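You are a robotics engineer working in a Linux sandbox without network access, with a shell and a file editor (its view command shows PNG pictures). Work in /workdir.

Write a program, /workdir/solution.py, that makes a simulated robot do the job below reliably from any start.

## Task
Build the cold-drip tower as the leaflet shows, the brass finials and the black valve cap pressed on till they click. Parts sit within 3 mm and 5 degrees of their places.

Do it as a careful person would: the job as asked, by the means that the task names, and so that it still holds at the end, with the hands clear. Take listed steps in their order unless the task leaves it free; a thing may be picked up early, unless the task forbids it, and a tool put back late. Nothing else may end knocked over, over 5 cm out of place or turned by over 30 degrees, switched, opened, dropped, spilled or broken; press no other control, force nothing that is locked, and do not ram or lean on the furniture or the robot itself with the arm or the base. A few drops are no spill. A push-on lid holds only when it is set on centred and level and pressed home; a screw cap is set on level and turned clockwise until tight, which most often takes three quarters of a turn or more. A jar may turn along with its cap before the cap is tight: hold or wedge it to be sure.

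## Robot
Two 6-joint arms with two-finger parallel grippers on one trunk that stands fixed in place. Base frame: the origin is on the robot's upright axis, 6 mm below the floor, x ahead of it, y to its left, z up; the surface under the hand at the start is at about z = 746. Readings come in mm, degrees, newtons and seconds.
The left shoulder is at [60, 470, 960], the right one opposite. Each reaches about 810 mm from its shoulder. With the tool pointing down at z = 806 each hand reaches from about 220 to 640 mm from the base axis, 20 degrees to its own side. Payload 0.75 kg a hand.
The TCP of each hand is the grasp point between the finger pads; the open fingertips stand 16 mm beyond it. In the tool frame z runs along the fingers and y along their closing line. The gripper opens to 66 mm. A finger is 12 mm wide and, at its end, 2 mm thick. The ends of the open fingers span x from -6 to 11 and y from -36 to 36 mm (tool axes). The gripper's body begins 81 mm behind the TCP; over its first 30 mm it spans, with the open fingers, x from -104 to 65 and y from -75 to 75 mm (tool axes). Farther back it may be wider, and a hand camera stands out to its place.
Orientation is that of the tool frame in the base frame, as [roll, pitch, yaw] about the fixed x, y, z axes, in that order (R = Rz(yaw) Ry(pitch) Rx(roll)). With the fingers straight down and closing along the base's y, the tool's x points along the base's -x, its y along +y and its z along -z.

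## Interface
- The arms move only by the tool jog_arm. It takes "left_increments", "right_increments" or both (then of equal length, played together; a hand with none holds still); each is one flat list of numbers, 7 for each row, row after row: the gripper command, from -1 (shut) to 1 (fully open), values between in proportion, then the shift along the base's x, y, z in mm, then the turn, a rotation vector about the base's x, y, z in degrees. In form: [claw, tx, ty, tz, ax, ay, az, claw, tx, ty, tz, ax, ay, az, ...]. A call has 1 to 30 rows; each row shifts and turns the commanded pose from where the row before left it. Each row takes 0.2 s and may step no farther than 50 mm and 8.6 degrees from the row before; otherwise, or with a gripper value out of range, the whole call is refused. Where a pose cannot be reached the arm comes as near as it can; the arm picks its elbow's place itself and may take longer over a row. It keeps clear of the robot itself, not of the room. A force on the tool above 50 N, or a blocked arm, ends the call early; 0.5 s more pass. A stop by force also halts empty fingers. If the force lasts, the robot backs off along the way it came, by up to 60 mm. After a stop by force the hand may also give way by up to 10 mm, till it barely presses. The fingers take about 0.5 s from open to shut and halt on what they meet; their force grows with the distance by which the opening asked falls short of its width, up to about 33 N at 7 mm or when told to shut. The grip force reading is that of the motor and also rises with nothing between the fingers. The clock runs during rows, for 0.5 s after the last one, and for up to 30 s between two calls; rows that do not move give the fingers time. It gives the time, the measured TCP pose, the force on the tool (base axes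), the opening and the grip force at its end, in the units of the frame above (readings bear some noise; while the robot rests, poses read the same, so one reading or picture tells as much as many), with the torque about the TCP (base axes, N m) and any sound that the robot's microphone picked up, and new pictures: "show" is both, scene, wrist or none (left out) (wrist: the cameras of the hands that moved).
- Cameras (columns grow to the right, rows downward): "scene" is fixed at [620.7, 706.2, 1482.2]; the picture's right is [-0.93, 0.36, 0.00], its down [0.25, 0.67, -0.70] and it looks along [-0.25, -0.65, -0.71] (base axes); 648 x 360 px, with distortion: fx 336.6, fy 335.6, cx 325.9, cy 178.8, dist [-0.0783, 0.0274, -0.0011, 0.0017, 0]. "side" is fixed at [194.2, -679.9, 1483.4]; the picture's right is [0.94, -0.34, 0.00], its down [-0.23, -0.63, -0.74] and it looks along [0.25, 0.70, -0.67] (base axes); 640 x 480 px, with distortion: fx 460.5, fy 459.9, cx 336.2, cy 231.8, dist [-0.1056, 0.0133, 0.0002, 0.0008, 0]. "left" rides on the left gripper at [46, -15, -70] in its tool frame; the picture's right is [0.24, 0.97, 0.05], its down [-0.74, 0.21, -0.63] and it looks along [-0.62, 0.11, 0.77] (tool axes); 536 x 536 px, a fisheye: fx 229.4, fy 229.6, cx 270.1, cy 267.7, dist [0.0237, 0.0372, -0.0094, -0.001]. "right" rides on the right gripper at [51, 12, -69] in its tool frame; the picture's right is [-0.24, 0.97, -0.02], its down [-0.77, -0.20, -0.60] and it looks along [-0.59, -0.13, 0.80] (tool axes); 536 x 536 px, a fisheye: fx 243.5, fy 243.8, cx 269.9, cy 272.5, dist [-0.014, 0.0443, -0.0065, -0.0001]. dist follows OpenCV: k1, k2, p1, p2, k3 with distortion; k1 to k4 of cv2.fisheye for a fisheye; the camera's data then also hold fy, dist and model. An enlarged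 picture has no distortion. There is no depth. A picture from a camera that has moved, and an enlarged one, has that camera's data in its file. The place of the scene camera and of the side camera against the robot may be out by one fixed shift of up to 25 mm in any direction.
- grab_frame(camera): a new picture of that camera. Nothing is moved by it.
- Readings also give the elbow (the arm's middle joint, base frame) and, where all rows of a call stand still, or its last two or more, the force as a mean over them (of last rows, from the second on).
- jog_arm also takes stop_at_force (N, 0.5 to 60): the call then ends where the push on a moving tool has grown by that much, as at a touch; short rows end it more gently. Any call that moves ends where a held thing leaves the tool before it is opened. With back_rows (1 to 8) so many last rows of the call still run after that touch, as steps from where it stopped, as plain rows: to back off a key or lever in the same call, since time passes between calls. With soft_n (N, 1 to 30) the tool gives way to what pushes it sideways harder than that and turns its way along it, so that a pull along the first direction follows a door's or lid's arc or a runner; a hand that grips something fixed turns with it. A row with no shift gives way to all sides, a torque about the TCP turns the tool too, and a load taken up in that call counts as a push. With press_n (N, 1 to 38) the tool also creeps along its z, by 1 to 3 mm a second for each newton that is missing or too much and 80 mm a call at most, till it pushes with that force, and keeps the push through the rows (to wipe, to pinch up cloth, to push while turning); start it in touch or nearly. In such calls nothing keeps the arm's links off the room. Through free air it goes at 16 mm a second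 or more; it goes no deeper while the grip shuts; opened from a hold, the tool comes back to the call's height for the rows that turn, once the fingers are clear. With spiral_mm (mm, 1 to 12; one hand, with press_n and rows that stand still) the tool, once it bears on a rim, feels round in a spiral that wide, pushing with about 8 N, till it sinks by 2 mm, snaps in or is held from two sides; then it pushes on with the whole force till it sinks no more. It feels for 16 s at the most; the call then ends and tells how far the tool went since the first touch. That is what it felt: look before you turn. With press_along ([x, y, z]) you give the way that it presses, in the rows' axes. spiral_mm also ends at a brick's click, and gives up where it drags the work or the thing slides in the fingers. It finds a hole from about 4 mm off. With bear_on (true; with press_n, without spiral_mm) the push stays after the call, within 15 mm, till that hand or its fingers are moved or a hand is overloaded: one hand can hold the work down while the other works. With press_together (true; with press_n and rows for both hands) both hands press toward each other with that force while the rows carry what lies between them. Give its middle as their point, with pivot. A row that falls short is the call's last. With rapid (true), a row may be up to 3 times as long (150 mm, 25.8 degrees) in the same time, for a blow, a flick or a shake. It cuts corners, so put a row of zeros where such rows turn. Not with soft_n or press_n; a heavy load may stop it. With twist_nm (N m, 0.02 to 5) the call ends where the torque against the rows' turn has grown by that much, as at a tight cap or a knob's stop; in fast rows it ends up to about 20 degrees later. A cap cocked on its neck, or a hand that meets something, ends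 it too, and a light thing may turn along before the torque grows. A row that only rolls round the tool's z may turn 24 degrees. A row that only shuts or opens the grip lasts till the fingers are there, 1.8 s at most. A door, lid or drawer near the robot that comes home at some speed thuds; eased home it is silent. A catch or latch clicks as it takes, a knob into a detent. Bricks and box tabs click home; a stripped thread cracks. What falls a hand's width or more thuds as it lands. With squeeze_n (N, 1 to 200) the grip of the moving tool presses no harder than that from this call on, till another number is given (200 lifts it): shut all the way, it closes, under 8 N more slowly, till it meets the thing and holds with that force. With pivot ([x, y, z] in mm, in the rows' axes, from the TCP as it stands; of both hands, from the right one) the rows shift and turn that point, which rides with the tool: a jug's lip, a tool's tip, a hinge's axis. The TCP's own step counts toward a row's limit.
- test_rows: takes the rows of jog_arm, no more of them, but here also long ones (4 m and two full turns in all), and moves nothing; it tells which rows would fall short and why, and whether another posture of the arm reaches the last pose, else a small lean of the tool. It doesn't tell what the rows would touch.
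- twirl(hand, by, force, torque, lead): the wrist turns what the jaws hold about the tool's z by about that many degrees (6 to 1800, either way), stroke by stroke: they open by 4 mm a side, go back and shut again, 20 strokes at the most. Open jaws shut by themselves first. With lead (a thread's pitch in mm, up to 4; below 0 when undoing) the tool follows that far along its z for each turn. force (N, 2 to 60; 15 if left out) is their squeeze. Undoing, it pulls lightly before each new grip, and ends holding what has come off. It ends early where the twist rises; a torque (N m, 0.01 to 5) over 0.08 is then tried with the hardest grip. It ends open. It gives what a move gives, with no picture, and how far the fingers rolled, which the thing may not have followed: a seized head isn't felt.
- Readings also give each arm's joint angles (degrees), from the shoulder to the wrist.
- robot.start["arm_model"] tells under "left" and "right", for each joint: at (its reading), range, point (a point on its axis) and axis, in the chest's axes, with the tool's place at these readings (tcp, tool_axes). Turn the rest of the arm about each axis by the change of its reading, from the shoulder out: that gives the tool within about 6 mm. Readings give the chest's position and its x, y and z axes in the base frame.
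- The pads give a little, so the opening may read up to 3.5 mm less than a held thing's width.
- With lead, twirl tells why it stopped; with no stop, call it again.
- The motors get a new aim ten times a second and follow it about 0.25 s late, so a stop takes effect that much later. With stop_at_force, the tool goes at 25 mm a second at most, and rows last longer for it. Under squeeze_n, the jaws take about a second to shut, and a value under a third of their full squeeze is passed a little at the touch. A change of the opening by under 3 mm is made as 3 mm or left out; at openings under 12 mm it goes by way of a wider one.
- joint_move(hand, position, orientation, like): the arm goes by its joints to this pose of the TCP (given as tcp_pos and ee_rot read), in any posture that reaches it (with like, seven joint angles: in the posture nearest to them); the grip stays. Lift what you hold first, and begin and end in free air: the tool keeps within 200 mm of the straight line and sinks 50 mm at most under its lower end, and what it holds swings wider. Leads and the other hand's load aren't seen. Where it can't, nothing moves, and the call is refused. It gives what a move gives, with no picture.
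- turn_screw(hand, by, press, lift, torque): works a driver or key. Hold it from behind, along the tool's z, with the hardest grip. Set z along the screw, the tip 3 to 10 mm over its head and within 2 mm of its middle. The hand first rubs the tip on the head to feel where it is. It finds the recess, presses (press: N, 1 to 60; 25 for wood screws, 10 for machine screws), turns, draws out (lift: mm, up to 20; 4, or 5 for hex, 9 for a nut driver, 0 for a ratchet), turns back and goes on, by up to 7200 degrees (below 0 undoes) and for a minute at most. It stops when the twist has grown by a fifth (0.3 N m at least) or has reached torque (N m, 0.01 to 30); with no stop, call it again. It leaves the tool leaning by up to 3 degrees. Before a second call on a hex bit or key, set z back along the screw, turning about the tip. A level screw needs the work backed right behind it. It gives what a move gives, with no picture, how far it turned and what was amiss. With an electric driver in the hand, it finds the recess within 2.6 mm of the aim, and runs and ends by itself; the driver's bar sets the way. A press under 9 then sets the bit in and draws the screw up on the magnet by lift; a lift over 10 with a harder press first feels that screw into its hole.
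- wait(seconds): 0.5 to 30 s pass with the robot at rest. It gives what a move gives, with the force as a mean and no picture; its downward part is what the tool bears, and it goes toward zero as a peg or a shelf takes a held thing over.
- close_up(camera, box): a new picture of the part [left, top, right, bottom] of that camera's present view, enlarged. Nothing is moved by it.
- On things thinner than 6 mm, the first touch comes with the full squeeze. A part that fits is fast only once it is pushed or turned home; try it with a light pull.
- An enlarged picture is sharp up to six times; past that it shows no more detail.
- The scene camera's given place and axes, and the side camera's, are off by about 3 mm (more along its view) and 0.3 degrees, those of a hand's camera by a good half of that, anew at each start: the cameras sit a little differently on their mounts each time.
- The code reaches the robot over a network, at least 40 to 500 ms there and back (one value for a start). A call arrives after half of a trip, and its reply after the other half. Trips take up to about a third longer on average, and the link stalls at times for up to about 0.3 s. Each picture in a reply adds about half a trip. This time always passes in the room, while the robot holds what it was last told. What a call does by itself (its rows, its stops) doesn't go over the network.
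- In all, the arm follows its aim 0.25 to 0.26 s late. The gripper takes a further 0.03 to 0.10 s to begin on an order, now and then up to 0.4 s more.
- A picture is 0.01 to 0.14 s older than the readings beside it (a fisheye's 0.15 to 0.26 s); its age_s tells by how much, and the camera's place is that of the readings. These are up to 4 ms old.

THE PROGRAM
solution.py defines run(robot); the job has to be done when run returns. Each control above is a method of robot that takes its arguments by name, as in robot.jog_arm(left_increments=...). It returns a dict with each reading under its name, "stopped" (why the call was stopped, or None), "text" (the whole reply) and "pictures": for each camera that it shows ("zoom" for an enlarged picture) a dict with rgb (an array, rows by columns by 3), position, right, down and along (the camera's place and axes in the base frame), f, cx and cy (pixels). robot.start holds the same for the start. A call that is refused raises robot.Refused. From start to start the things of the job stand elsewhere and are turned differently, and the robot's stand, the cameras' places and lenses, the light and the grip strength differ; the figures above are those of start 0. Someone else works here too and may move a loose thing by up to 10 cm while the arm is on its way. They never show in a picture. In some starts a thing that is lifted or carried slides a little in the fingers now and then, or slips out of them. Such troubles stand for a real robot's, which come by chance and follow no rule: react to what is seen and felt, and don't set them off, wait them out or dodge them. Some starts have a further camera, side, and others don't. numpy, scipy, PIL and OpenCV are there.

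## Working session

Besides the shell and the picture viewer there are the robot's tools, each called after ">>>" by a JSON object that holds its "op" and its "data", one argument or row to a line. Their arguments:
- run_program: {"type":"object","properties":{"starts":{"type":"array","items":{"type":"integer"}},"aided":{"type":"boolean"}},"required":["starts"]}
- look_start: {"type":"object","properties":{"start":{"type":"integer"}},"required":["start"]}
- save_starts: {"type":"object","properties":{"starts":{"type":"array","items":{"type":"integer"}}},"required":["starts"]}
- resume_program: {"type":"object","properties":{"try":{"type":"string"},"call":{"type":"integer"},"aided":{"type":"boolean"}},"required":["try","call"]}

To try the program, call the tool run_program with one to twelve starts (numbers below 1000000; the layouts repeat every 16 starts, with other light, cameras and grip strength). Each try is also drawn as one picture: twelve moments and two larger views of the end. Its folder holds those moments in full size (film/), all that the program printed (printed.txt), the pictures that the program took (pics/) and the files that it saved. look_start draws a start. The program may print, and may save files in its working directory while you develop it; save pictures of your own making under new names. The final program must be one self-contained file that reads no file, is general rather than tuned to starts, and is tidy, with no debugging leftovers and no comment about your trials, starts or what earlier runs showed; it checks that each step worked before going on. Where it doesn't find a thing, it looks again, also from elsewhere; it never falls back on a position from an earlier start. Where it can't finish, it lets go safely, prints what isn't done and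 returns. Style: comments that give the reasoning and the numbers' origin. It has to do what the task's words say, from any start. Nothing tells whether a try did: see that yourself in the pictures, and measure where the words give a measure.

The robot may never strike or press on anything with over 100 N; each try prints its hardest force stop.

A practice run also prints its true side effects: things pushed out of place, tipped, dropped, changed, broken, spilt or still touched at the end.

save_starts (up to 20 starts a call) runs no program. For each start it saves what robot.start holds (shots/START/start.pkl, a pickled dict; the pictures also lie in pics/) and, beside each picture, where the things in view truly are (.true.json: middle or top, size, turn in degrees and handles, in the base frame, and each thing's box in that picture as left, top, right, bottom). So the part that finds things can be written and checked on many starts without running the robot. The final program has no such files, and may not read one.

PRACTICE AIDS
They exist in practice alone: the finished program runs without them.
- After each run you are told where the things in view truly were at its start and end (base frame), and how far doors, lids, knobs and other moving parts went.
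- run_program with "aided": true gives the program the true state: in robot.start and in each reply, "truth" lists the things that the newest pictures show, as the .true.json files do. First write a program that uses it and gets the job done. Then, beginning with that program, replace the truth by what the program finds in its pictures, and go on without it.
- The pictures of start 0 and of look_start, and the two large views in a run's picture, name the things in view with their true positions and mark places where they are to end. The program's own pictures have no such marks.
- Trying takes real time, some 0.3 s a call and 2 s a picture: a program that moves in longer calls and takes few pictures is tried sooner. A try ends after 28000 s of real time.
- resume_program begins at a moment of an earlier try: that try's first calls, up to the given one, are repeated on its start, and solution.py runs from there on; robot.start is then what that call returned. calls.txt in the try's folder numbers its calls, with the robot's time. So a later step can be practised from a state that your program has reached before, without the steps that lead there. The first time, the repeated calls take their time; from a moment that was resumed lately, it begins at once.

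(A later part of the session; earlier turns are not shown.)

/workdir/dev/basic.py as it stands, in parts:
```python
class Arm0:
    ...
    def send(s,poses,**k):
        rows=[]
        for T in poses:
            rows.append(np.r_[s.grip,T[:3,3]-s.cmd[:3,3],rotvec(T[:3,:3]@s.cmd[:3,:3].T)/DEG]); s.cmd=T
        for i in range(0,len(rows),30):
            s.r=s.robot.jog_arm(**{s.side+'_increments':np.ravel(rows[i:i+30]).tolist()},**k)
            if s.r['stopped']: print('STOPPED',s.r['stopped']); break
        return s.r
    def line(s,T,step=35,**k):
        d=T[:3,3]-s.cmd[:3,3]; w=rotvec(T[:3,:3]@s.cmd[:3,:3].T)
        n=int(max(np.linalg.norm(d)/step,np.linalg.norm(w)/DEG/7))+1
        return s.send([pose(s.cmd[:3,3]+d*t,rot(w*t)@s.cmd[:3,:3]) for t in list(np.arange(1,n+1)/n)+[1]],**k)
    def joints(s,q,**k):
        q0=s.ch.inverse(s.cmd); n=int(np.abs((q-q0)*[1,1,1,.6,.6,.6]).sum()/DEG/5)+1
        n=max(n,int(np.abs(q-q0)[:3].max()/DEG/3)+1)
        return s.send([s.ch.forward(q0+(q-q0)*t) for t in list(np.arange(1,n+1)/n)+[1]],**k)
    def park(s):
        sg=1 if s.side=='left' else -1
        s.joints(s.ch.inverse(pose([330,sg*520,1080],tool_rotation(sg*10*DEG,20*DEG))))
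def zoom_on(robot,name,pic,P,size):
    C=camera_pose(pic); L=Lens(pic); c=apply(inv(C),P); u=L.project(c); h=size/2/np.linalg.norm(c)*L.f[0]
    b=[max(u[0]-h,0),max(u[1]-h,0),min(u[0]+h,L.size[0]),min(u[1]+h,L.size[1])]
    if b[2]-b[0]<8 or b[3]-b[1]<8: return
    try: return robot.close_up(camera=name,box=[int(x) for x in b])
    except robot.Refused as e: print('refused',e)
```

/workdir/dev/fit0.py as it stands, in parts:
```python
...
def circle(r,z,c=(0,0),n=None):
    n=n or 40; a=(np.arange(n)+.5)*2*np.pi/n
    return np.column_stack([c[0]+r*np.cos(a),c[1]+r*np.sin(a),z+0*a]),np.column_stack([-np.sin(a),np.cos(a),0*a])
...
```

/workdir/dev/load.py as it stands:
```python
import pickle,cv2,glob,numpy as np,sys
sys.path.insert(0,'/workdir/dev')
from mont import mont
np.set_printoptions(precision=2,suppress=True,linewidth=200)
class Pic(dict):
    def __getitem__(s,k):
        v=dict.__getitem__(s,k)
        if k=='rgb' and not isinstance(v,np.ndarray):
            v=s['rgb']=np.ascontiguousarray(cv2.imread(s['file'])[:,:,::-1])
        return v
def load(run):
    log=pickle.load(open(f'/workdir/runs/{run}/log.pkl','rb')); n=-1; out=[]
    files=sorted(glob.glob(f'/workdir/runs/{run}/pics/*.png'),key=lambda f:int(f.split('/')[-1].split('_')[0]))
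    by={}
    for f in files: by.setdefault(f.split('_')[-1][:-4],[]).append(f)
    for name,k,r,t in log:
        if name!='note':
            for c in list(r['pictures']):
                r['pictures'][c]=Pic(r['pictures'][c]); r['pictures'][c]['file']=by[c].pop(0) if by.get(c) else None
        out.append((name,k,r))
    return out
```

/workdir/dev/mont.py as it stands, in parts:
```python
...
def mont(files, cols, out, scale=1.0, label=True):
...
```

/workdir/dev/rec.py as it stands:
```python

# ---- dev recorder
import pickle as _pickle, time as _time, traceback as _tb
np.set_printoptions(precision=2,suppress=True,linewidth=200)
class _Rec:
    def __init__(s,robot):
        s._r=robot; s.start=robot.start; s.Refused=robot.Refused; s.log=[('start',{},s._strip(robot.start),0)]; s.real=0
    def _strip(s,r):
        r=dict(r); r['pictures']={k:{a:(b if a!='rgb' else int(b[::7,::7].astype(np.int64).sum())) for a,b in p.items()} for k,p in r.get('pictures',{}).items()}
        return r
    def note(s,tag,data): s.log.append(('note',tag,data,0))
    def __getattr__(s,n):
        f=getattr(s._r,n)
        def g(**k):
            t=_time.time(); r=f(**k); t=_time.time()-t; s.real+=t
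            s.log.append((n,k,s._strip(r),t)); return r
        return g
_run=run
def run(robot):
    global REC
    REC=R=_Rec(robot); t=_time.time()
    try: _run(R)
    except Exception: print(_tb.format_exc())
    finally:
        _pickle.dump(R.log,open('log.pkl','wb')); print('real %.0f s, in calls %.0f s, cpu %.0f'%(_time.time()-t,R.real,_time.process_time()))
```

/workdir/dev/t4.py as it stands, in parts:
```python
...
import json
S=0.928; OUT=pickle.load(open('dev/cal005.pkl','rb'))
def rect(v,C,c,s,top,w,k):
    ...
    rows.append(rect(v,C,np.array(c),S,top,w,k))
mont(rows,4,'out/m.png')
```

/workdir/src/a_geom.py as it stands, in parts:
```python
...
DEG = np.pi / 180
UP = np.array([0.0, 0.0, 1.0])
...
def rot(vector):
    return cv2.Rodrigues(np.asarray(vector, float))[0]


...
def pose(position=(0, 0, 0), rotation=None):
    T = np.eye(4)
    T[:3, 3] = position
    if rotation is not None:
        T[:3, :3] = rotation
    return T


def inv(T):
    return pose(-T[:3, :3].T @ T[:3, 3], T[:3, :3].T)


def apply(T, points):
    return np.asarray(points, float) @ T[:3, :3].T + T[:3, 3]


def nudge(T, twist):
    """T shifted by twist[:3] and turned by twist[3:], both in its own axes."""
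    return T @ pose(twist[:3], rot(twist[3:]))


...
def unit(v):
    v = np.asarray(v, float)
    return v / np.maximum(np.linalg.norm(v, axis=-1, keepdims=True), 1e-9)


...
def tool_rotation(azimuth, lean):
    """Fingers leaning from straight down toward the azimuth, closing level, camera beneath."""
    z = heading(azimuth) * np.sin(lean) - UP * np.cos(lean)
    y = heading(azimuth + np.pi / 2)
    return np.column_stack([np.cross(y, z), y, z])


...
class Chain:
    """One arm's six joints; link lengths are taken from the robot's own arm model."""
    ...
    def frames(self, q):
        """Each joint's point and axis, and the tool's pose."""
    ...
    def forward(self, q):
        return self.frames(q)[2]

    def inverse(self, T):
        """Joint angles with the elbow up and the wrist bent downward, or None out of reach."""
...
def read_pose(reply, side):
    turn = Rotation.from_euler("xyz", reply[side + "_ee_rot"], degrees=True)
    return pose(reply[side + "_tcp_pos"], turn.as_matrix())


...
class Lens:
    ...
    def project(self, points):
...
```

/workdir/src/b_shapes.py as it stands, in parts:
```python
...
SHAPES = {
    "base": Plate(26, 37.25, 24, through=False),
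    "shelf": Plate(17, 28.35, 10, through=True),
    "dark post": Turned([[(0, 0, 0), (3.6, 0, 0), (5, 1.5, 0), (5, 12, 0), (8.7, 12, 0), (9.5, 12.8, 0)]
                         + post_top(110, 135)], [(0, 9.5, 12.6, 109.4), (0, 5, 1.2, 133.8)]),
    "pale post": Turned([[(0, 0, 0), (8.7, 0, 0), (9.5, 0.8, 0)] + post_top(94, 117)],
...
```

```bash
cd /workdir
cat > dev/t6.py <<'E'
exec(open('dev/fit0.py').read())
RES=pickle.load(open('dev/hand005.pkl','rb'))
def cols(ch,T,sg):
    q=ch.inverse(T); P,A,F=ch.frames(q); R=F[:3,:3]; p=F[:3,3]
    J=np.array([np.r_[R.T@np.cross(a,p-o),R.T@a] for o,a in zip(P,A)]).T
    ms=[(0.8,(P[1]+2*P[2])/3,1),(0.75,(P[2]+P[3])/2+ (P[3]-P[2])*.1,2),(0.75,P[3]+R[:,2]*90-R[:,0]*8,5)]
    tau=np.array([sum(A[j]@np.cross(c-P[j],-UP*m*9.81) for m,c,k in ms if k>=j) for j in range(6)])/1000
    B=np.array([np.r_[R.T@e,0,0,0] for e in np.eye(3)]+[np.r_[R.T@np.cross(e,p-P[0]),R.T@e]*DEG for e in np.eye(3)]).T
    return dict(off=J*DEG,mount=np.diag([1,1,1,DEG,DEG,DEG]),sag=(J*tau*DEG)[:,1:5],base=B,
      ln=np.array([np.r_[R.T@unit(P[2]-P[1]),0,0,0],np.r_[R.T@A[3],0,0,0]]).T,gain=J*(q-[0,.2,1.5,0,1.3,0])*DEG,quad=J*(q-[0,.2,1.5,0,1.3,0])**2*DEG,
      lash=(J*np.tanh(tau/[1,1,1,.05,.05,.005])*DEG)[:,[3,5]],dirn=J*sg*DEG)
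PR=dict(off=2,mount=np.r_[2,2,2,.3,.3,.3],sag=1,base=np.r_[3,3,3,.5,.5,.5],ln=2,gain=1,quad=1,lash=.5,dirn=.5)
for key,L in RES.items():
    ch=Chain(load(f'005_start{key[0]}')[0][2],key[1]); Q=np.array([ch.inverse(a[0]) for a in L]); SG=np.sign(np.diff(Q,axis=0,prepend=Q[:1]))
    D=[(cols(ch,a[0],sg),a[1],np.linalg.inv(np.linalg.inv(a[2])*4+np.diag([.3,.3,.3,.001,.001,.001])**2)) for a,sg in zip(L,SG) if a[3][0,1]<.52 and np.sqrt(np.diag(np.linalg.inv(a[2])))[:3].max()<.5]
    print('==',key,len(D))
    for use in (['off','mount'],['off','mount','sag'],['off','mount','sag','base'],['off','mount','sag','ln'],['off','mount','sag','gain'],['off','mount','sag','lash'],['off','mount','sag','dirn'],list(PR)):
        pr=np.concatenate([np.ones(D[0][0][u].shape[1])*PR[u] for u in use]); w=np.ones(len(D)); AA=[np.hstack([c[u] for u in use]) for c,_,_ in D]
        for it in range(5):
            H=np.diag(1/pr**2)+sum(wi*A.T@W@A for A,(c,x,W),wi in zip(AA,D,w)); b=sum(wi*A.T@W@x for A,(c,x,W),wi in zip(AA,D,w)); th=np.linalg.solve(H,b)
            r=np.array([x-A@th for A,(c,x,W) in zip(AA,D)]); chi=np.array([e@d[2]@e for e,d in zip(r,D)]); w=1/(1+chi/(3*np.median(chi)))
        mad=np.median(np.abs(r),0)*1.48; print(use[-1] if len(use)<6 else 'all','chi %.1f'%np.median(chi),mad[:3],mad[3:]/DEG, th if len(use)==3 else th[16:] if len(use)==4 else '')
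E
python3 dev/t6.py
```

```text
== (0, 'left') 45
mount chi 21.9 [1.54 1.06 0.91] [0.15 0.24 0.14] 
sag chi 18.8 [1.34 1.11 0.73] [0.18 0.22 0.1 ] [-1.1   0.58 -0.69  3.01 -0.14 -1.31 -0.06  0.   -0.56 -0.15 -0.08 -0.03 -0.02  0.07 -0.22 -0.36]
base chi 10.1 [1.19 0.89 0.67] [0.19 0.23 0.07] [-0.59 -2.95  0.16  0.29  0.24 -0.05]
ln chi 15.1 [1.72 1.06 0.59] [0.17 0.22 0.11] [1.65 0.14]
gain chi 17.5 [1.33 1.04 0.78] [0.17 0.19 0.13] [-0.11 -0.21  0.26 -0.12  0.07 -0.  ]
lash chi 17.8 [1.33 1.05 0.72] [0.17 0.21 0.12] [-0.05  0.01]
dirn chi 16.7 [1.27 1.11 0.75] [0.17 0.24 0.13] [-0.01  0.01 -0.01 -0.01 -0.02 -0.03]
all chi 9.6 [1.26 0.79 0.68] [0.19 0.23 0.08] 
== (0, 'right') 40
mount chi 80.7 [2.48 1.63 2.43] [0.28 0.37 0.22] 
sag chi 69.0 [2.57 1.5  1.84] [0.19 0.36 0.22] [-0.91  2.08 -2.6   1.29  4.33 -2.98  1.6  -1.93 -2.41 -0.91 -0.21 -0.07 -0.13  0.08 -0.4  -0.15]
base chi 6.8 [0.92 0.5  0.71] [0.1  0.19 0.07] [10.62 -2.11 -0.98  0.33  0.64 -0.02]
ln chi 66.9 [2.19 1.42 1.52] [0.2  0.31 0.21] [-1.63  4.04]
gain chi 58.2 [2.36 1.13 1.81] [0.19 0.38 0.23] [-0.44  0.43 -0.07  0.86  0.07 -0.06]
lash chi 68.2 [2.59 1.54 1.84] [0.19 0.36 0.2 ] [-0.05 -0.14]
dirn chi 70.3 [2.56 1.45 1.72] [0.21 0.33 0.21] [-0.04 -0.03 -0.01  0.02 -0.01 -0.02]
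all chi 5.8 [0.71 0.44 0.46] [0.1  0.15 0.08] 
== (16, 'left') 45
mount chi 21.9 [1.06 1.24 0.82] [0.2  0.23 0.13] 
sag chi 20.2 [1.14 1.26 0.61] [0.2  0.23 0.12] [-1.11  0.72 -0.57  2.89 -0.06 -1.51  1.87 -0.25 -4.92 -0.27 -0.11 -0.03 -0.03  0.01 -0.16 -0.35]
base chi 8.2 [1.2  0.87 0.47] [0.16 0.24 0.08] [-0.7  -3.65  0.17  0.29  0.41 -0.05]
ln chi 16.8 [1.15 1.07 0.52] [0.18 0.26 0.12] [ 1.95 -0.16]
gain chi 17.6 [0.96 1.15 0.48] [0.23 0.22 0.15] [-0.14 -0.01  0.31 -0.19  0.13  0.03]
lash chi 20.6 [1.09 1.19 0.58] [0.19 0.24 0.13] [-0.05 -0.13]
dirn chi 19.1 [1.11 1.35 0.6 ] [0.2  0.24 0.12] [-0.02 -0.   -0.   -0.   -0.01 -0.04]
all chi 7.1 [1.01 0.83 0.47] [0.14 0.24 0.07] 
== (16, 'right') 39
mount chi 85.2 [2.49 1.85 2.5 ] [0.32 0.43 0.2 ] 
sag chi 70.9 [2.52 1.67 1.8 ] [0.33 0.4  0.2 ] [-0.95  2.35 -2.6   1.33  4.42 -2.84 -1.33 -4.72  0.92 -0.57 -0.24 -0.06 -0.15  0.07 -0.44 -0.35]
base chi 5.3 [0.57 0.63 0.54] [0.13 0.16 0.07] [10.71 -2.33 -1.31  0.25  0.76 -0.02]
ln chi 73.7 [2.51 1.63 1.5 ] [0.33 0.44 0.2 ] [-1.92  3.36]
gain chi 64.0 [2.29 1.14 1.71] [0.33 0.41 0.21] [-0.39  0.65 -0.1   0.94  0.13 -0.02]
lash chi 71.8 [2.61 1.73 1.81] [0.33 0.38 0.19] [-0.07 -0.19]
dirn chi 66.3 [2.62 1.8  1.72] [0.32 0.44 0.21] [-0.05 -0.03 -0.    0.01 -0.   -0.02]
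all chi 3.3 [0.48 0.53 0.46] [0.1  0.12 0.05] 
== (32, 'left') 45
mount chi 15.0 [1.09 1.02 0.9 ] [0.17 0.18 0.11] 
sag chi 13.8 [1.03 1.03 0.65] [0.15 0.15 0.1 ] [-1.15  0.56 -0.67  3.01 -0.1  -1.28 -2.1   0.27 -1.   -0.39  0.05 -0.03 -0.02  0.07 -0.07 -0.36]
base chi 4.7 [0.56 0.48 0.49] [0.11 0.14 0.04] [-0.55 -3.26 -0.29  0.36  0.33 -0.05]
ln chi 11.8 [0.8  1.01 0.53] [0.15 0.15 0.09] [1.75 0.38]
gain chi 11.3 [0.87 0.97 0.64] [0.17 0.15 0.11] [-0.13 -0.17  0.27 -0.07  0.16 -0.  ]
lash chi 12.0 [1.02 1.12 0.62] [0.15 0.16 0.08] [-0.05  0.13]
dirn chi 13.2 [1.08 1.01 0.7 ] [0.15 0.15 0.1 ] [-0.01  0.01 -0.    0.01 -0.01 -0.02]
all chi 4.3 [0.57 0.48 0.42] [0.09 0.12 0.05] 
== (32, 'right') 40
mount chi 74.2 [2.45 1.35 2.26] [0.32 0.36 0.22] 
sag chi 62.4 [2.47 1.55 1.82] [0.25 0.32 0.22] [-0.97  2.51 -2.5   1.36  4.41 -2.98  0.84 -4.53 -3.31 -0.64 -0.4  -0.07 -0.16  0.01 -0.34 -0.3 ]
base chi 4.6 [0.58 0.48 0.6 ] [0.06 0.17 0.06] [10.1  -2.19 -0.77  0.32  0.71 -0.02]
ln chi 54.9 [2.2  1.43 1.74] [0.24 0.32 0.23] [-1.99  3.45]
gain chi 49.5 [2.23 1.09 1.76] [0.22 0.32 0.2 ] [-0.36  0.56 -0.16  1.16  0.07 -0.03]
lash chi 61.9 [2.47 1.58 1.82] [0.25 0.32 0.22] [-0.01 -0.  ]
dirn chi 56.2 [2.42 1.33 1.77] [0.22 0.32 0.22] [-0.05 -0.02  0.    0.01  0.   -0.02]
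all chi 3.8 [0.47 0.44 0.49] [0.06 0.14 0.05] 
== (48, 'left') 44
mount chi 22.4 [1.34 0.67 0.79] [0.21 0.25 0.12] 
sag chi 17.5 [1.1  1.07 0.7 ] [0.18 0.24 0.1 ] [-1.12  0.71 -0.71  2.86 -0.04 -1.04 -1.84  0.99 -2.03 -0.14 -0.13 -0.02 -0.03  0.08 -0.17 -0.64]
base chi 9.1 [1.01 0.75 0.47] [0.14 0.18 0.08] [-0.78 -3.25  0.04  0.25  0.46 -0.05]
ln chi 13.4 [1.11 1.14 0.52] [0.19 0.24 0.11] [1.75 0.32]
gain chi 14.8 [0.95 1.08 0.65] [0.19 0.23 0.11] [-0.12 -0.14  0.33 -0.34  0.23 -0.05]
lash chi 16.8 [1.11 1.05 0.65] [0.22 0.25 0.1 ] [-0.09  0.03]
dirn chi 15.1 [0.95 1.15 0.67] [0.17 0.23 0.1 ] [-0.02  0.01 -0.03 -0.02 -0.04 -0.05]
all chi 7.8 [0.92 0.72 0.45] [0.12 0.17 0.09] 
== (48, 'right') 38
mount chi 86.1 [2.17 1.45 2.29] [0.26 0.37 0.21] 
sag chi 75.4 [2.49 1.61 1.68] [0.31 0.38 0.2 ] [-0.97  2.23 -3.24  1.39  4.4  -2.98  0.61 -4.24  1.92 -0.74 -0.27 -0.07 -0.14  0.28 -0.37 -0.55]
base chi 4.9 [0.64 0.54 0.34] [0.07 0.14 0.05] [10.55 -2.28 -1.37  0.18  0.85 -0.02]
ln chi 76.8 [2.22 1.48 1.37] [0.28 0.39 0.21] [-2.29  3.36]
gain chi 66.7 [2.29 1.03 1.7 ] [0.31 0.41 0.2 ] [-0.39  0.37 -0.16  0.41  0.24  0.02]
lash chi 75.0 [2.46 1.64 1.67] [0.32 0.37 0.19] [-0.08 -0.33]
dirn chi 68.0 [2.46 1.42 1.8 ] [0.29 0.4  0.19] [-0.05 -0.03 -0.02 -0.01 -0.01 -0.02]
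all chi 5.2 [0.56 0.55 0.35] [0.07 0.13 0.07] 
```

```bash
cd /workdir
cat > dev/x_grip.py <<'E'
def run(robot):
    s=robot.start
    A={k:Arm0(robot,k) for k in('left','right')}
    A['left'].park(); a=A['right']
    P=np.array([440,-200,1040.]); d=unit(s['pictures']['side']['position']-P); z=unit(np.cross(UP,d)); z*=np.sign(z[0])
    R0=np.column_stack([-d,np.cross(z,-d),z])
    for ang,g in ((0,1),(90,1),(0,-1),(-90,1),(-180,1),(-180,-.3),(-90,1)):
        a.grip=g; a.line(pose(P,R0@rot([0,0,ang*DEG]))); r=robot.wait(seconds=1); print(r['right_joint angles'],r['right_grip_width'])
        zoom_on(robot,'side',s['pictures']['side'],P-z*100,330)
        zoom_on(robot,'side',s['pictures']['side'],P-z*35,170)
        robot.grab_frame(camera='right')
    a.line(pose(P,R0)); a.line(pose([350,-400,1050],tool_rotation(0,20*DEG)))
    a=A['left']
    q=a.ch.inverse(pose([470,80,930],tool_rotation(-44*DEG,35*DEG))); a.joints(q)
    for j in range(5):
        st=[.06,.15,.15,.15,.1][j]
        for sg in (1,-1):
            q=q.copy()
            for i in range(20):
                q[j]+=sg*st*DEG; a.send([a.ch.forward(q)]*3)
E
cat src/a_geom.py dev/basic.py dev/x_grip.py dev/rec.py > solution.py
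```

```text
(no output)
```

>>> {"op": "run_program", "data": {
  "starts": [0],
  "aided": true
}}

```text
start 0: the program ran to its end; ended at 326 s after 241 calls; force stops 0; side effects: none; picture: runs/006_start0/film.png
truly, at the start (base frame, mm): drip tower base middle [481.0, 73.0, 757.0], turned 71.0 degrees; dark post middle [501.0, 466.0, 813.0], turned 48.0 degrees; pale post middle [427.0, 460.0, 815.0], turned 156.0 degrees; dark post middle [507.0, 415.0, 813.0], turned -68.0 degrees; pale post middle [443.0, 390.0, 815.0], turned 86.0 degrees; dark post middle [513.0, 364.0, 813.0], turned 170.0 degrees; pale post middle [435.0, 350.0, 815.0], turned -112.0 degrees; tower shelf middle [336.0, 385.0, 777.0], turned -83.0 degrees; tower shelf middle [478.0, -255.0, 777.0], turned -66.0 degrees; drip carafe middle [556.0, -80.0, 797.0], turned -130.0 degrees; grounds cylinder middle [483.0, -114.0, 793.0], turned -163.0 degrees; drip sieve middle [495.0, 282.0, 787.0], turned -176.0 degrees; shower dish middle [401.0, -145.0, 769.0], turned 62.0 degrees; water tank middle [592.0, -157.0, 800.0], turned 13.0 degrees; valve stem middle [454.0, 315.0, 803.0], turned 12.0 degrees; tank lid middle [500.0, -391.0, 754.0], turned 46.0 degrees
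truly, at the end (base frame, mm): drip tower base middle [481.0, 73.0, 757.0], turned 71.0 degrees; dark post middle [501.0, 466.0, 813.0], turned 48.0 degrees; pale post middle [427.0, 460.0, 815.0], turned 156.0 degrees; dark post middle [507.0, 415.0, 813.0], turned -68.0 degrees; pale post middle [443.0, 390.0, 815.0], turned 86.0 degrees; dark post middle [513.0, 364.0, 813.0], turned 170.0 degrees; pale post middle [435.0, 350.0, 815.0], turned -112.0 degrees; tower shelf middle [336.0, 385.0, 777.0], turned -83.0 degrees; tower shelf middle [478.0, -255.0, 777.0], turned -66.0 degrees; drip carafe middle [556.0, -80.0, 797.0], turned -130.0 degrees; grounds cylinder middle [483.0, -114.0, 793.0], turned -163.0 degrees; drip sieve middle [495.0, 282.0, 787.0], turned -176.0 degrees; shower dish middle [401.0, -145.0, 769.0], turned 62.0 degrees; water tank middle [592.0, -157.0, 800.0], turned 13.0 degrees; valve stem middle [454.0, 315.0, 803.0], turned 12.0 degrees; tank lid middle [500.0, -391.0, 754.0], turned 46.0 degrees
[60.8, 22.0, 0.0, 104.1, -91.5, 88.4, 175.4] 66.0
[60.8, 22.0, 0.0, 104.1, -91.5, 88.4, 175.4] 66.0
[60.8, 22.0, 0.0, 104.0, -91.3, 87.3, 85.2] 0.0
[60.8, 22.0, 0.0, 103.4, -90.1, 87.7, -5.5] 65.8
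[60.8, 22.6, 0.0, 102.5, -90.6, 89.1, -95.2] 65.8
[60.8, 22.6, 0.0, 102.5, -90.6, 89.1, -95.4] 23.2
[60.8, 22.6, 0.0, 102.5, -89.8, 88.0, -5.9] 66.0
real 200 s, in calls 200 s, cpu 1
```

```bash
cd /workdir; cat > dev/t7.py <<'E'
src=open('dev/t6.py').read(); exec(src[:src.index('for key,L in')])
OUT=pickle.load(open('dev/cal005.pkl','rb'))
log=load('006_start0'); ch=Chain(log[0][2],'right'); use=['off','mount','sag','base']
L=RES[0,'right']; D=[(cols(ch,a[0],np.zeros(6)),a[1],np.linalg.inv(np.linalg.inv(a[2])*4+np.diag([.3,.3,.3,.001,.001,.001])**2)) for a in L if a[3][0,1]<.52 and np.sqrt(np.diag(np.linalg.inv(a[2])))[:3].max()<.5]
pr=np.concatenate([np.ones(D[0][0][u].shape[1])*PR[u] for u in use]); AA=[np.hstack([c[u] for u in use]) for c,_,_ in D]
th=np.linalg.solve(np.diag(1/pr**2)+sum(A.T@W@A for A,(c,x,W) in zip(AA,D)),sum(A.T@W@x for A,(c,x,W) in zip(AA,D))); print(th); th[6:12]=0
ims=[];k0=0
for n,k,r in log:
    if n=='wait': T=read_pose(r,'right'); c=cols(ch,T,np.zeros(6)); T=nudge(T,np.hstack([c[u] for u in use])@th)
    if n=='close_up':
        v=V(r['pictures']['zoom']); C=nudge(v.C,OUT[0][0][23:29]); e=apply(inv(T),C[:3,3]); ax=0 if abs(e[1])>abs(e[0]) else 1
        big=k0%2==0; k0+=1; kk=3 if big else 6; (z0,z1),(w0,w1)=((-260,40),(-150,90)) if big else ((-120,30),(-60,60))
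        if ax==1 and big: w0,w1=-120,120
        if ax==1 and not big: w0,w1=-30,90
        Z,W=np.meshgrid(np.arange(z0,z1,1/kk),np.arange(w0,w1,1/kk)); P=np.zeros(Z.shape+(3,)); P[...,2]=Z; P[...,ax]=W
        u=v.L.project(apply(inv(C)@T,P)).astype(np.float32); im=cv2.remap(v.p['rgb'][:,:,::-1],u[...,0],u[...,1],cv2.INTER_CUBIC); im=(255*(im/255)**.6).astype(np.uint8)
        g=20 if big else 10
        for z in range(z0,z1,g):
            cv2.putText(im,str(z),((z-z0)*kk-10,10),0,.35,(255,0,0))
            for w in range(-160,160,g): cv2.circle(im,((z-z0)*kk,(w-w0)*kk),2,(0,255,0) if w and z else (0,0,255),-1); cv2.putText(im,'xy'[ax]+str(w),(0,(w-w0)*kk),0,.35,(255,0,0))
        ims.append(im); print(k0-1,e)
mont([ims[i] for i in (6,7,8,9)],2,'out/m.png')
ch=Chain(log[0][2],'left'); cmd=read_pose(log[0][2],'left'); rows=[]
for n,k,r in log:
    if n=='jog_arm' and 'left_increments' in k:
        for row in np.reshape(k['left_increments'],(-1,7)): cmd=pose(cmd[:3,3]+row[1:4],rot(row[4:]*DEG)@cmd[:3,:3])
        rows.append((ch.inverse(cmd)/DEG,ch.inverse(read_pose(r,'left'))/DEG))
rows=np.array(rows[-201:]); print(rows[0])
for j in range(5):
    R=rows[j*40:j*40+41]; print('joint',j,'step',np.diff(R[:,1,j])); print('err',(R[:,1,j]-R[:,0,j])[[0,18,19,20,38,39,40]],'others sd',R[:,1].std(0))
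E
python3 dev/t7.py
```

```text
[-0.3  -0.03 -0.7   1.25  3.96 -2.54  1.04  1.73 -2.74 -0.41 -0.09 -0.06  0.01 -0.01  0.15 -0.15 10.65 -2.23 -0.57  0.47  0.52 -0.02]
0 [-693.29  -43.     25.54]
1 [-693.29  -43.     25.54]
2 [-693.29  -43.     25.54]
3 [-693.29  -43.     25.54]
4 [  45.5  -697.3    10.37]
5 [  45.5  -697.3    10.37]
6 [696.18  44.84  14.78]
7 [696.18  44.84  14.78]
8 [-40.04 693.31  32.22]
9 [-40.04 693.31  32.22]
10 [-41.25 693.24  32.22]
11 [-41.25 693.24  32.22]
12 [697.99  46.37  17.63]
13 [697.99  46.37  17.63]
[[-43.46  23.62  89.37  -0.59  32.02   0.94]
 [-43.18  23.26  90.25  -2.38  32.03   2.7 ]]
joint 0 step [ 0.02  0.12  0.    0.05  0.05  0.16 -0.    0.    0.11  0.01  0.16  0.   -0.03  0.    0.13  0.    0.05  0.09  0.03  0.15  0.03 -0.02  0.   -0.03  0.    0.    0.01 -0.06 -0.05 -0.15 -0.08  0.   -0.08
  0.   -0.12 -0.07 -0.07  0.   -0.04 -0.03]
err [0.28 0.13 0.1  0.19 0.56 0.58 0.62] others sd [0.33 0.05 0.1  0.16 0.18 0.22]
joint 1 step [-0.06  0.02  0.15  0.09  0.06  0.45  0.07 -0.02  0.22  0.18  0.16  0.19  0.12  0.21  0.05  0.03  0.15  0.21  0.09  0.1   0.01 -0.03  0.06  0.   -0.01  0.   -0.    0.   -0.01  0.03  0.   -0.04  0.02
 -0.25 -0.13 -0.06 -0.15 -0.03 -0.42 -0.02]
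err [-0.14 -0.56 -0.62 -0.68  1.43  1.16  1.29] others sd [0.03 0.86 0.12 0.23 0.23 0.28]
joint 2 step [-0.01 -0.03 -0.02  0.27  0.21  0.   -0.03  0.35  0.03  0.2   0.39  0.04  0.13  0.23  0.17  0.33 -0.06  0.    0.16  0.28  0.    0.09 -0.21 -0.28 -0.12  0.   -0.35 -0.06 -0.29 -0.05 -0.24  0.02 -0.03
 -0.34 -0.27 -0.02 -0.16 -0.06  0.02 -0.16]
err [0.63 0.14 0.15 0.28 0.61 0.78 0.77] others sd [0.03 0.08 0.88 0.21 0.27 0.27]
joint 3 step [ 0.    0.    0.    0.43 -0.22  0.    0.86  0.01  0.    0.61  0.    0.   -0.07  0.08  0.    0.85  0.    0.   -0.05  0.    0.    0.   -0.03  0.27  0.01 -1.03  0.    0.    0.    0.   -0.78  0.    0.
 -0.44  0.    0.    0.02  0.   -0.44  0.02]
err [-2.09 -2.25 -2.46 -2.61 -1.89 -2.18 -2.01] others sd [0.02 0.02 0.09 0.91 0.09 0.26]
joint 4 step [ 0.    0.    0.   -0.    0.01  0.    0.    0.69  0.    0.    0.    0.    0.02  0.    0.56  0.    0.    0.    0.02  0.    0.    0.    0.    0.07  0.   -0.16  0.    0.   -0.31  0.    0.   -0.32  0.
 -0.23  0.    0.    0.   -0.22  0.    0.  ]
err [ 0.31 -0.21 -0.3  -0.4   0.23  0.33  0.43] others sd [0.01 0.01 0.03 0.1  0.5  0.09]
```

View /workdir/out/m.png

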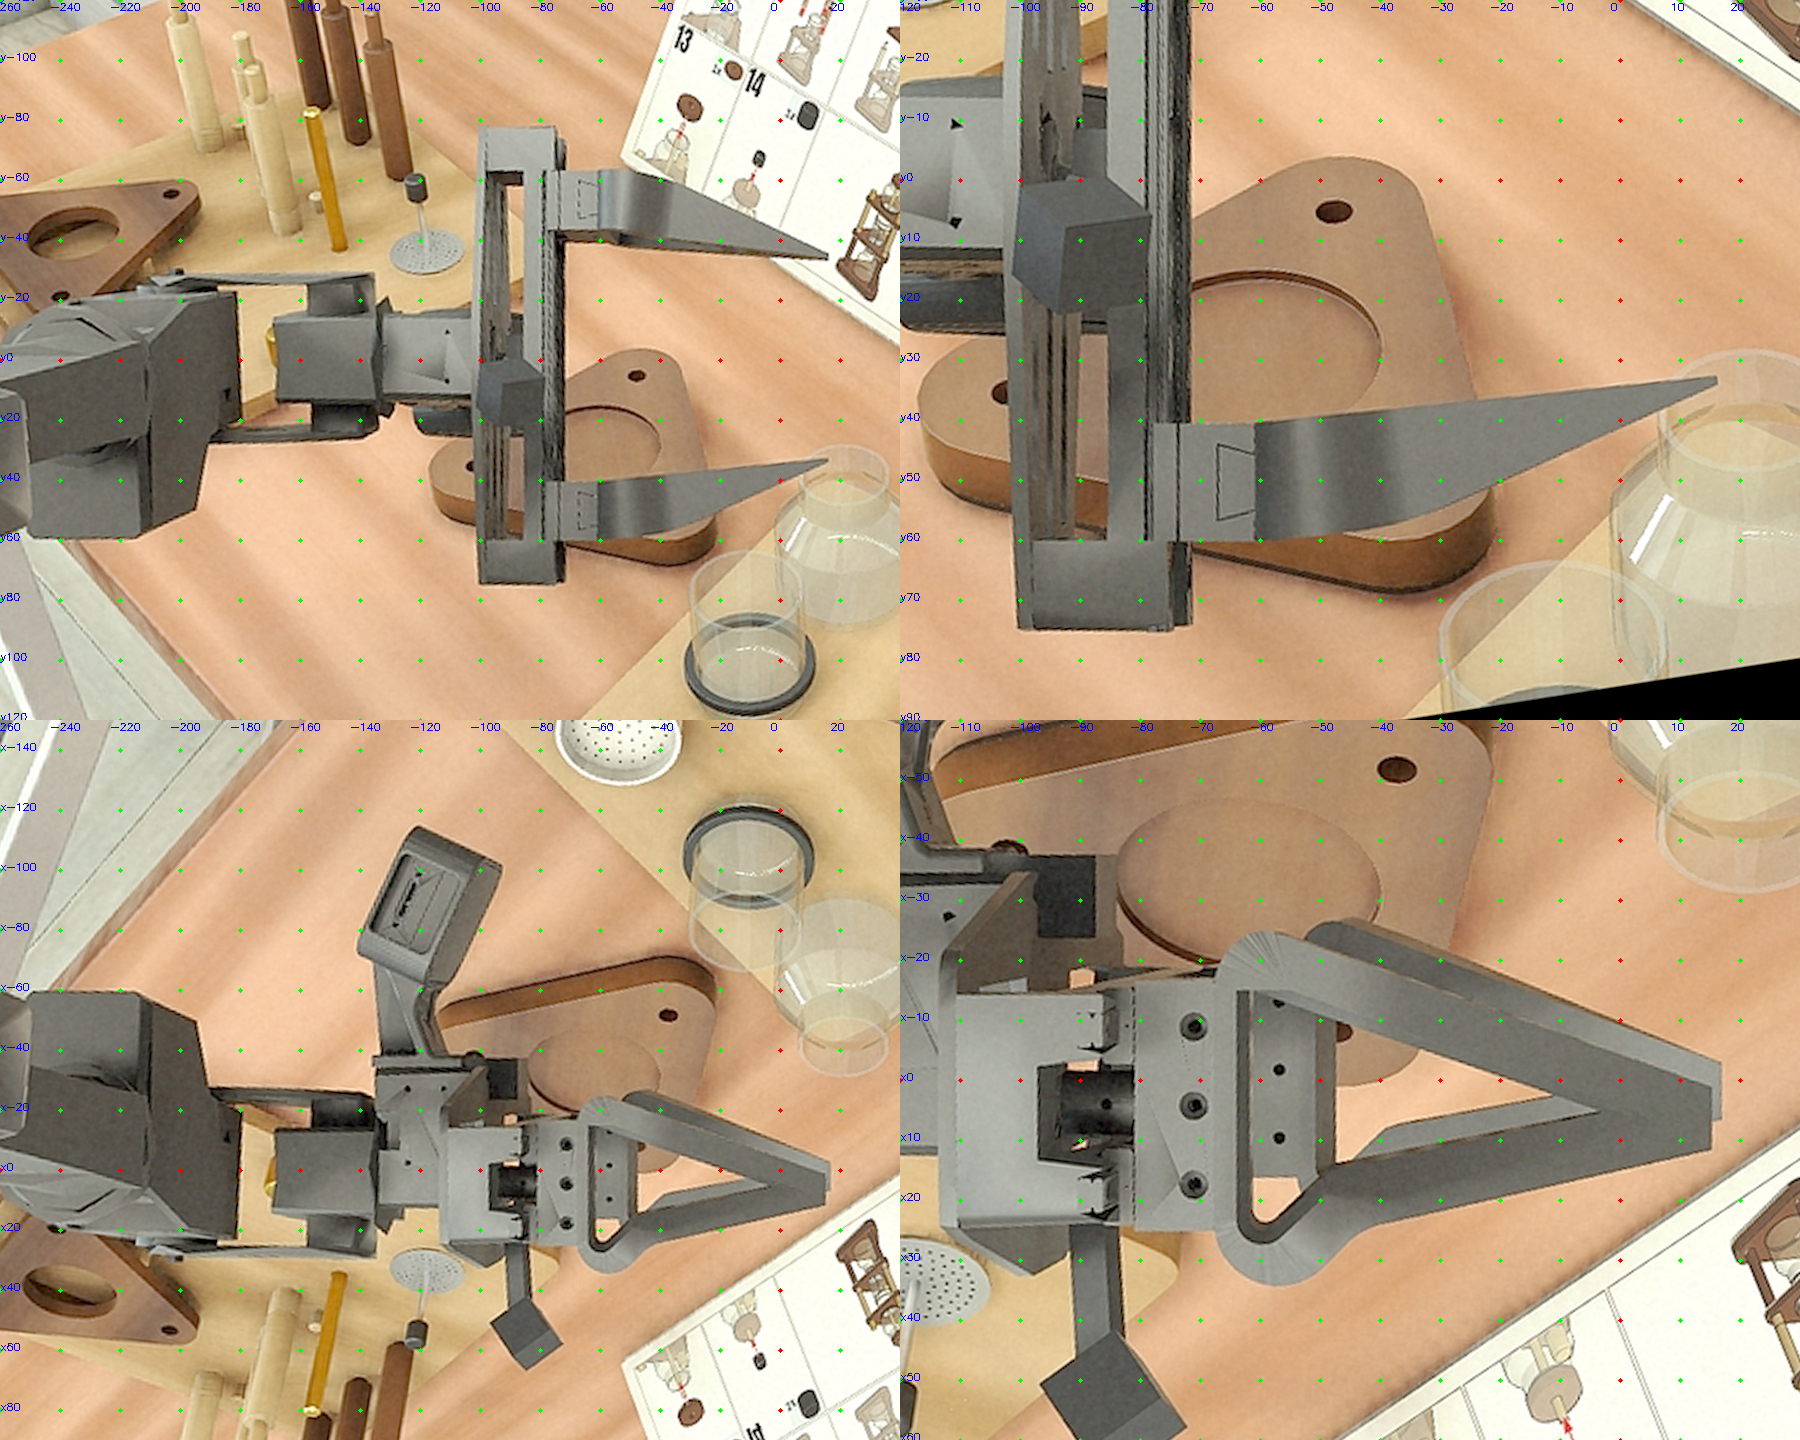

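```bash
cd /workdir
cat > dev/t8.py <<'E'
exec(open('dev/fit0.py').read())
for run,side in (('005_start0','left'),('005_start0','right'),('005_start16','left'),('006_start0','left')):
    log=load(run); ch=Chain(log[0][2],side); cmd=read_pose(log[0][2],side); R=[]; prev=ch.inverse(cmd)
    for n,k,r in log:
        if n=='jog_arm' and side+'_increments' in k:
            for row in np.reshape(k[side+'_increments'],(-1,7)): cmd=pose(cmd[:3,3]+row[1:4],rot(row[4:]*DEG)@cmd[:3,:3])
            q=ch.inverse(read_pose(r,side)); c=ch.inverse(cmd); P,A,F=ch.frames(q)
            tau=np.array([a@(np.cross(F[:3,3]-o,r[side+'_ft_force'])/1000+r[side+'_torque']) for o,a in zip(P,A)])
            ms=[(0.8,(P[1]+2*P[2])/3,1),(0.75,(P[2]+P[3])/2+ (P[3]-P[2])*.1,2),(0.75,P[3]+F[:3,2]*90-F[:3,0]*8,5)]
            g=np.array([sum(A[j]@np.cross(cc-P[j],-UP*m*9.81) for m,cc,kk in ms if kk>=j) for j in range(6)])/1000
            R.append((q-c,tau,c-prev,g)); prev=c
    R=np.array(R); print(run,side)
    for j in range(6):
        e,t,d,g=R[:,:,j].T; A=np.column_stack([t,g,1+0*g]); x=np.linalg.lstsq(A,e/DEG,rcond=1e-6)[0]
        m=np.abs(d)>2.5*DEG; B=np.column_stack([np.sign(d),g,1+0*g,np.sign(d)*np.abs(g)])[m]; y=np.linalg.lstsq(B,e[m]/DEG,rcond=1e-6)[0] if m.sum()>6 else np.zeros(4)
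        print(j,'err(deg)= [tau,g,1]',x,'res %.2f'%(e/DEG-A@x).std(),'kp %.0f'%(57.3/x[0]),' | [dir,g,1,dir|g|]',y,'res %.2f'%((e[m]/DEG-B@y).std()),'g range',g.min().round(1),g.max().round(1))
E
python3 dev/t8.py
cat > dev/x_fine.py <<'E'
def run(robot):
    A={k:Arm0(robot,k) for k in('left','right')}
    A['right'].park(); a=A['left']; rng=np.random.default_rng(0)
    q=a.ch.inverse(pose([450,80,950],tool_rotation(-44*DEG,30*DEG))); a.joints(q)
    def pos(r):
        d=np.array(r['left_tcp_pos'])-a.ch.shoulder; return np.array([np.arctan2(d[1],d[0])*550,np.linalg.norm(d),d[2]])
    E=np.eye(6)*DEG
    for j,back,n in ((0,1.2,1),(0,1.2,4),(0,.7,1),(2,1.5,1),(2,1.5,4),(4,2,2)):
        out=[]
        for i in range(9):
            c=q+E[j]*i*(.03 if j==0 else .08)
            r=a.send([a.ch.forward(c-E[j]*back)]*3+[a.ch.forward(c-E[j]*back*(1-t/n)) for t in range(1,n+1)]+[a.ch.forward(c)]*2); out.append(pos(r))
        print('reapproach',j,back,n); print(np.diff(out,axis=0).T)
    a.joints(q)
    for j,amps in ((0,(.2,.3,.4,.5,.7)),(2,(.2,.3,.5,.7))):
        for amp in amps:
            out=[pos(a.r)]
            for i in range(6):
                r=a.send([a.ch.forward(q+E[j]*amp*(1 if i<3 else -1)),a.ch.forward(q)]); out.append(pos(r))
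            print('pulse',j,amp,np.diff(out,axis=0)[:,min(j,1)])
    p0=pos(a.r)
    for d in (-1,-2,-3,-2,-1,0,1,2,3,0,-3,3):
        print('shoulder',d,pos(a.send([a.ch.forward(q+E[1]*d)]*2))-p0)
    print(a.cmd[:3,3],a.r['left_tcp_pos'])
    T=a.ch.forward(q); r=robot.joint_move(hand='left',position=T[:3,3].tolist(),orientation=Rotation.from_matrix(T[:3,:3]).as_euler('xyz',degrees=True).tolist()); print(T[:3,3],r['text'][:330])
E
cat src/a_geom.py dev/basic.py dev/x_fine.py dev/rec.py > solution.py
```

```text
005_start0 left
0 err(deg)= [tau,g,1] [0.18 0.   0.36] res 0.23 kp 316  | [dir,g,1,dir|g|] [-0.09  0.    0.38  0.  ] res 0.22 g range 0.0 0.0
1 err(deg)= [tau,g,1] [ 0.37  0.09 -0.34] res 0.65 kp 155  | [dir,g,1,dir|g|] [-0.71  0.23 -0.92  0.02] res 0.36 g range 1.2 8.5
2 err(deg)= [tau,g,1] [ 0.16  0.19 -0.92] res 0.61 kp 366  | [dir,g,1,dir|g|] [ 1.79  0.09 -0.57 -0.56] res 0.62 g range 3.2 3.9
3 err(deg)= [tau,g,1] [ 0.03 -0.64 -0.86] res 0.40 kp 2119  | [dir,g,1,dir|g|] [-0.2  -1.23 -0.8  -0.59] res 0.36 g range -0.4 0.3
4 err(deg)= [tau,g,1] [0.18 0.18 0.53] res 0.65 kp 321  | [dir,g,1,dir|g|] [-0.04 -0.8   0.75 -1.36] res 0.61 g range -0.2 0.4
5 err(deg)= [tau,g,1] [-2.11 23.02  0.64] res 0.42 kp -27  | [dir,g,1,dir|g|] [   0.03  -88.25    0.59 -197.21] res 0.39 g range -0.0 0.0
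005_start0 right
0 err(deg)= [tau,g,1] [-0.11  0.   -0.52] res 0.22 kp -518  | [dir,g,1,dir|g|] [-0.02  0.   -0.52  0.  ] res 0.23 g range 0.0 0.0
1 err(deg)= [tau,g,1] [ 0.47 -0.02  0.17] res 0.74 kp 121  | [dir,g,1,dir|g|] [-0.62  0.16 -0.8  -0.02] res 0.33 g range 2.0 8.2
2 err(deg)= [tau,g,1] [ 0.37 -0.3   1.06] res 0.45 kp 156  | [dir,g,1,dir|g|] [ 0.87 -0.35  1.21 -0.36] res 0.51 g range 3.2 3.9
3 err(deg)= [tau,g,1] [ 0.74 -1.08  1.01] res 0.46 kp 77  | [dir,g,1,dir|g|] [-0.06 -1.12  0.99 -0.22] res 0.40 g range -0.2 0.3
4 err(deg)= [tau,g,1] [-0.07  0.4   0.69] res 0.57 kp -831  | [dir,g,1,dir|g|] [-0.2   0.43  0.62  0.31] res 0.57 g range -0.2 0.5
5 err(deg)= [tau,g,1] [  6.83 108.26  -0.9 ] res 0.62 kp 8  | [dir,g,1,dir|g|] [  0.15  64.03  -0.95 -50.96] res 0.66 g range -0.0 0.0
005_start16 left
0 err(deg)= [tau,g,1] [0.05 0.   0.31] res 0.23 kp 1115  | [dir,g,1,dir|g|] [-0.07  0.    0.33  0.  ] res 0.23 g range 0.0 0.0
1 err(deg)= [tau,g,1] [ 0.53  0.07 -0.22] res 0.61 kp 108  | [dir,g,1,dir|g|] [-0.72  0.2  -0.76  0.02] res 0.32 g range 1.3 8.5
2 err(deg)= [tau,g,1] [ 0.21  0.22 -0.92] res 0.48 kp 271  | [dir,g,1,dir|g|] [ 0.58  0.15 -0.65 -0.23] res 0.47 g range 3.2 3.9
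3 err(deg)= [tau,g,1] [ 0.71 -1.3  -0.65] res 0.39 kp 81  | [dir,g,1,dir|g|] [-0.18 -1.56 -0.59 -0.42] res 0.37 g range -0.4 0.3
4 err(deg)= [tau,g,1] [ 0.05 -0.11  0.36] res 0.54 kp 1271  | [dir,g,1,dir|g|] [-0.21 -0.98  0.55 -0.38] res 0.50 g range -0.2 0.4
5 err(deg)= [tau,g,1] [ -0.32 -48.45   0.48] res 0.41 kp -179  | [dir,g,1,dir|g|] [   0.01 -134.7     0.44 -199.78] res 0.40 g range -0.0 0.0
006_start0 left
0 err(deg)= [tau,g,1] [0.   0.   0.42] res 0.09 kp 103770  | [dir,g,1,dir|g|] [0. 0. 0. 0.] res 0.17 g range 0.0 0.0
1 err(deg)= [tau,g,1] [ 0.86 -0.07  0.77] res 0.40 kp 67  | [dir,g,1,dir|g|] [0. 0. 0. 0.] res 0.36 g range 2.0 7.3
2 err(deg)= [tau,g,1] [ 0.17 -1.69  6.64] res 0.17 kp 343  | [dir,g,1,dir|g|] [0. 0. 0. 0.] res 0.62 g range 3.5 3.8
3 err(deg)= [tau,g,1] [ -0.16 -11.35  -1.97] res 0.24 kp -348  | [dir,g,1,dir|g|] [0. 0. 0. 0.] res nan g range 0.0 0.0
4 err(deg)= [tau,g,1] [ 0.26 -5.85  2.46] res 0.22 kp 225  | [dir,g,1,dir|g|] [0. 0. 0. 0.] res 0.27 g range 0.2 0.4
5 err(deg)= [tau,g,1] [ 2.78 95.87  2.17] res 0.26 kp 21  | [dir,g,1,dir|g|] [0. 0. 0. 0.] res 0.40 g range -0.0 0.0
numpy/_core/_methods.py:222: RuntimeWarning: Degrees of freedom <= 0 for slice
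  ret = _var(a, axis=axis, dtype=dtype, out=out, ddof=ddof,
numpy/_core/_methods.py:180: RuntimeWarning: invalid value encountered in divide
  arrmean = um.true_divide(arrmean, div, out=arrmean,
numpy/_core/_methods.py:214: RuntimeWarning: invalid value encountered in scalar divide
  ret = ret.dtype.type(ret / rcount)
```

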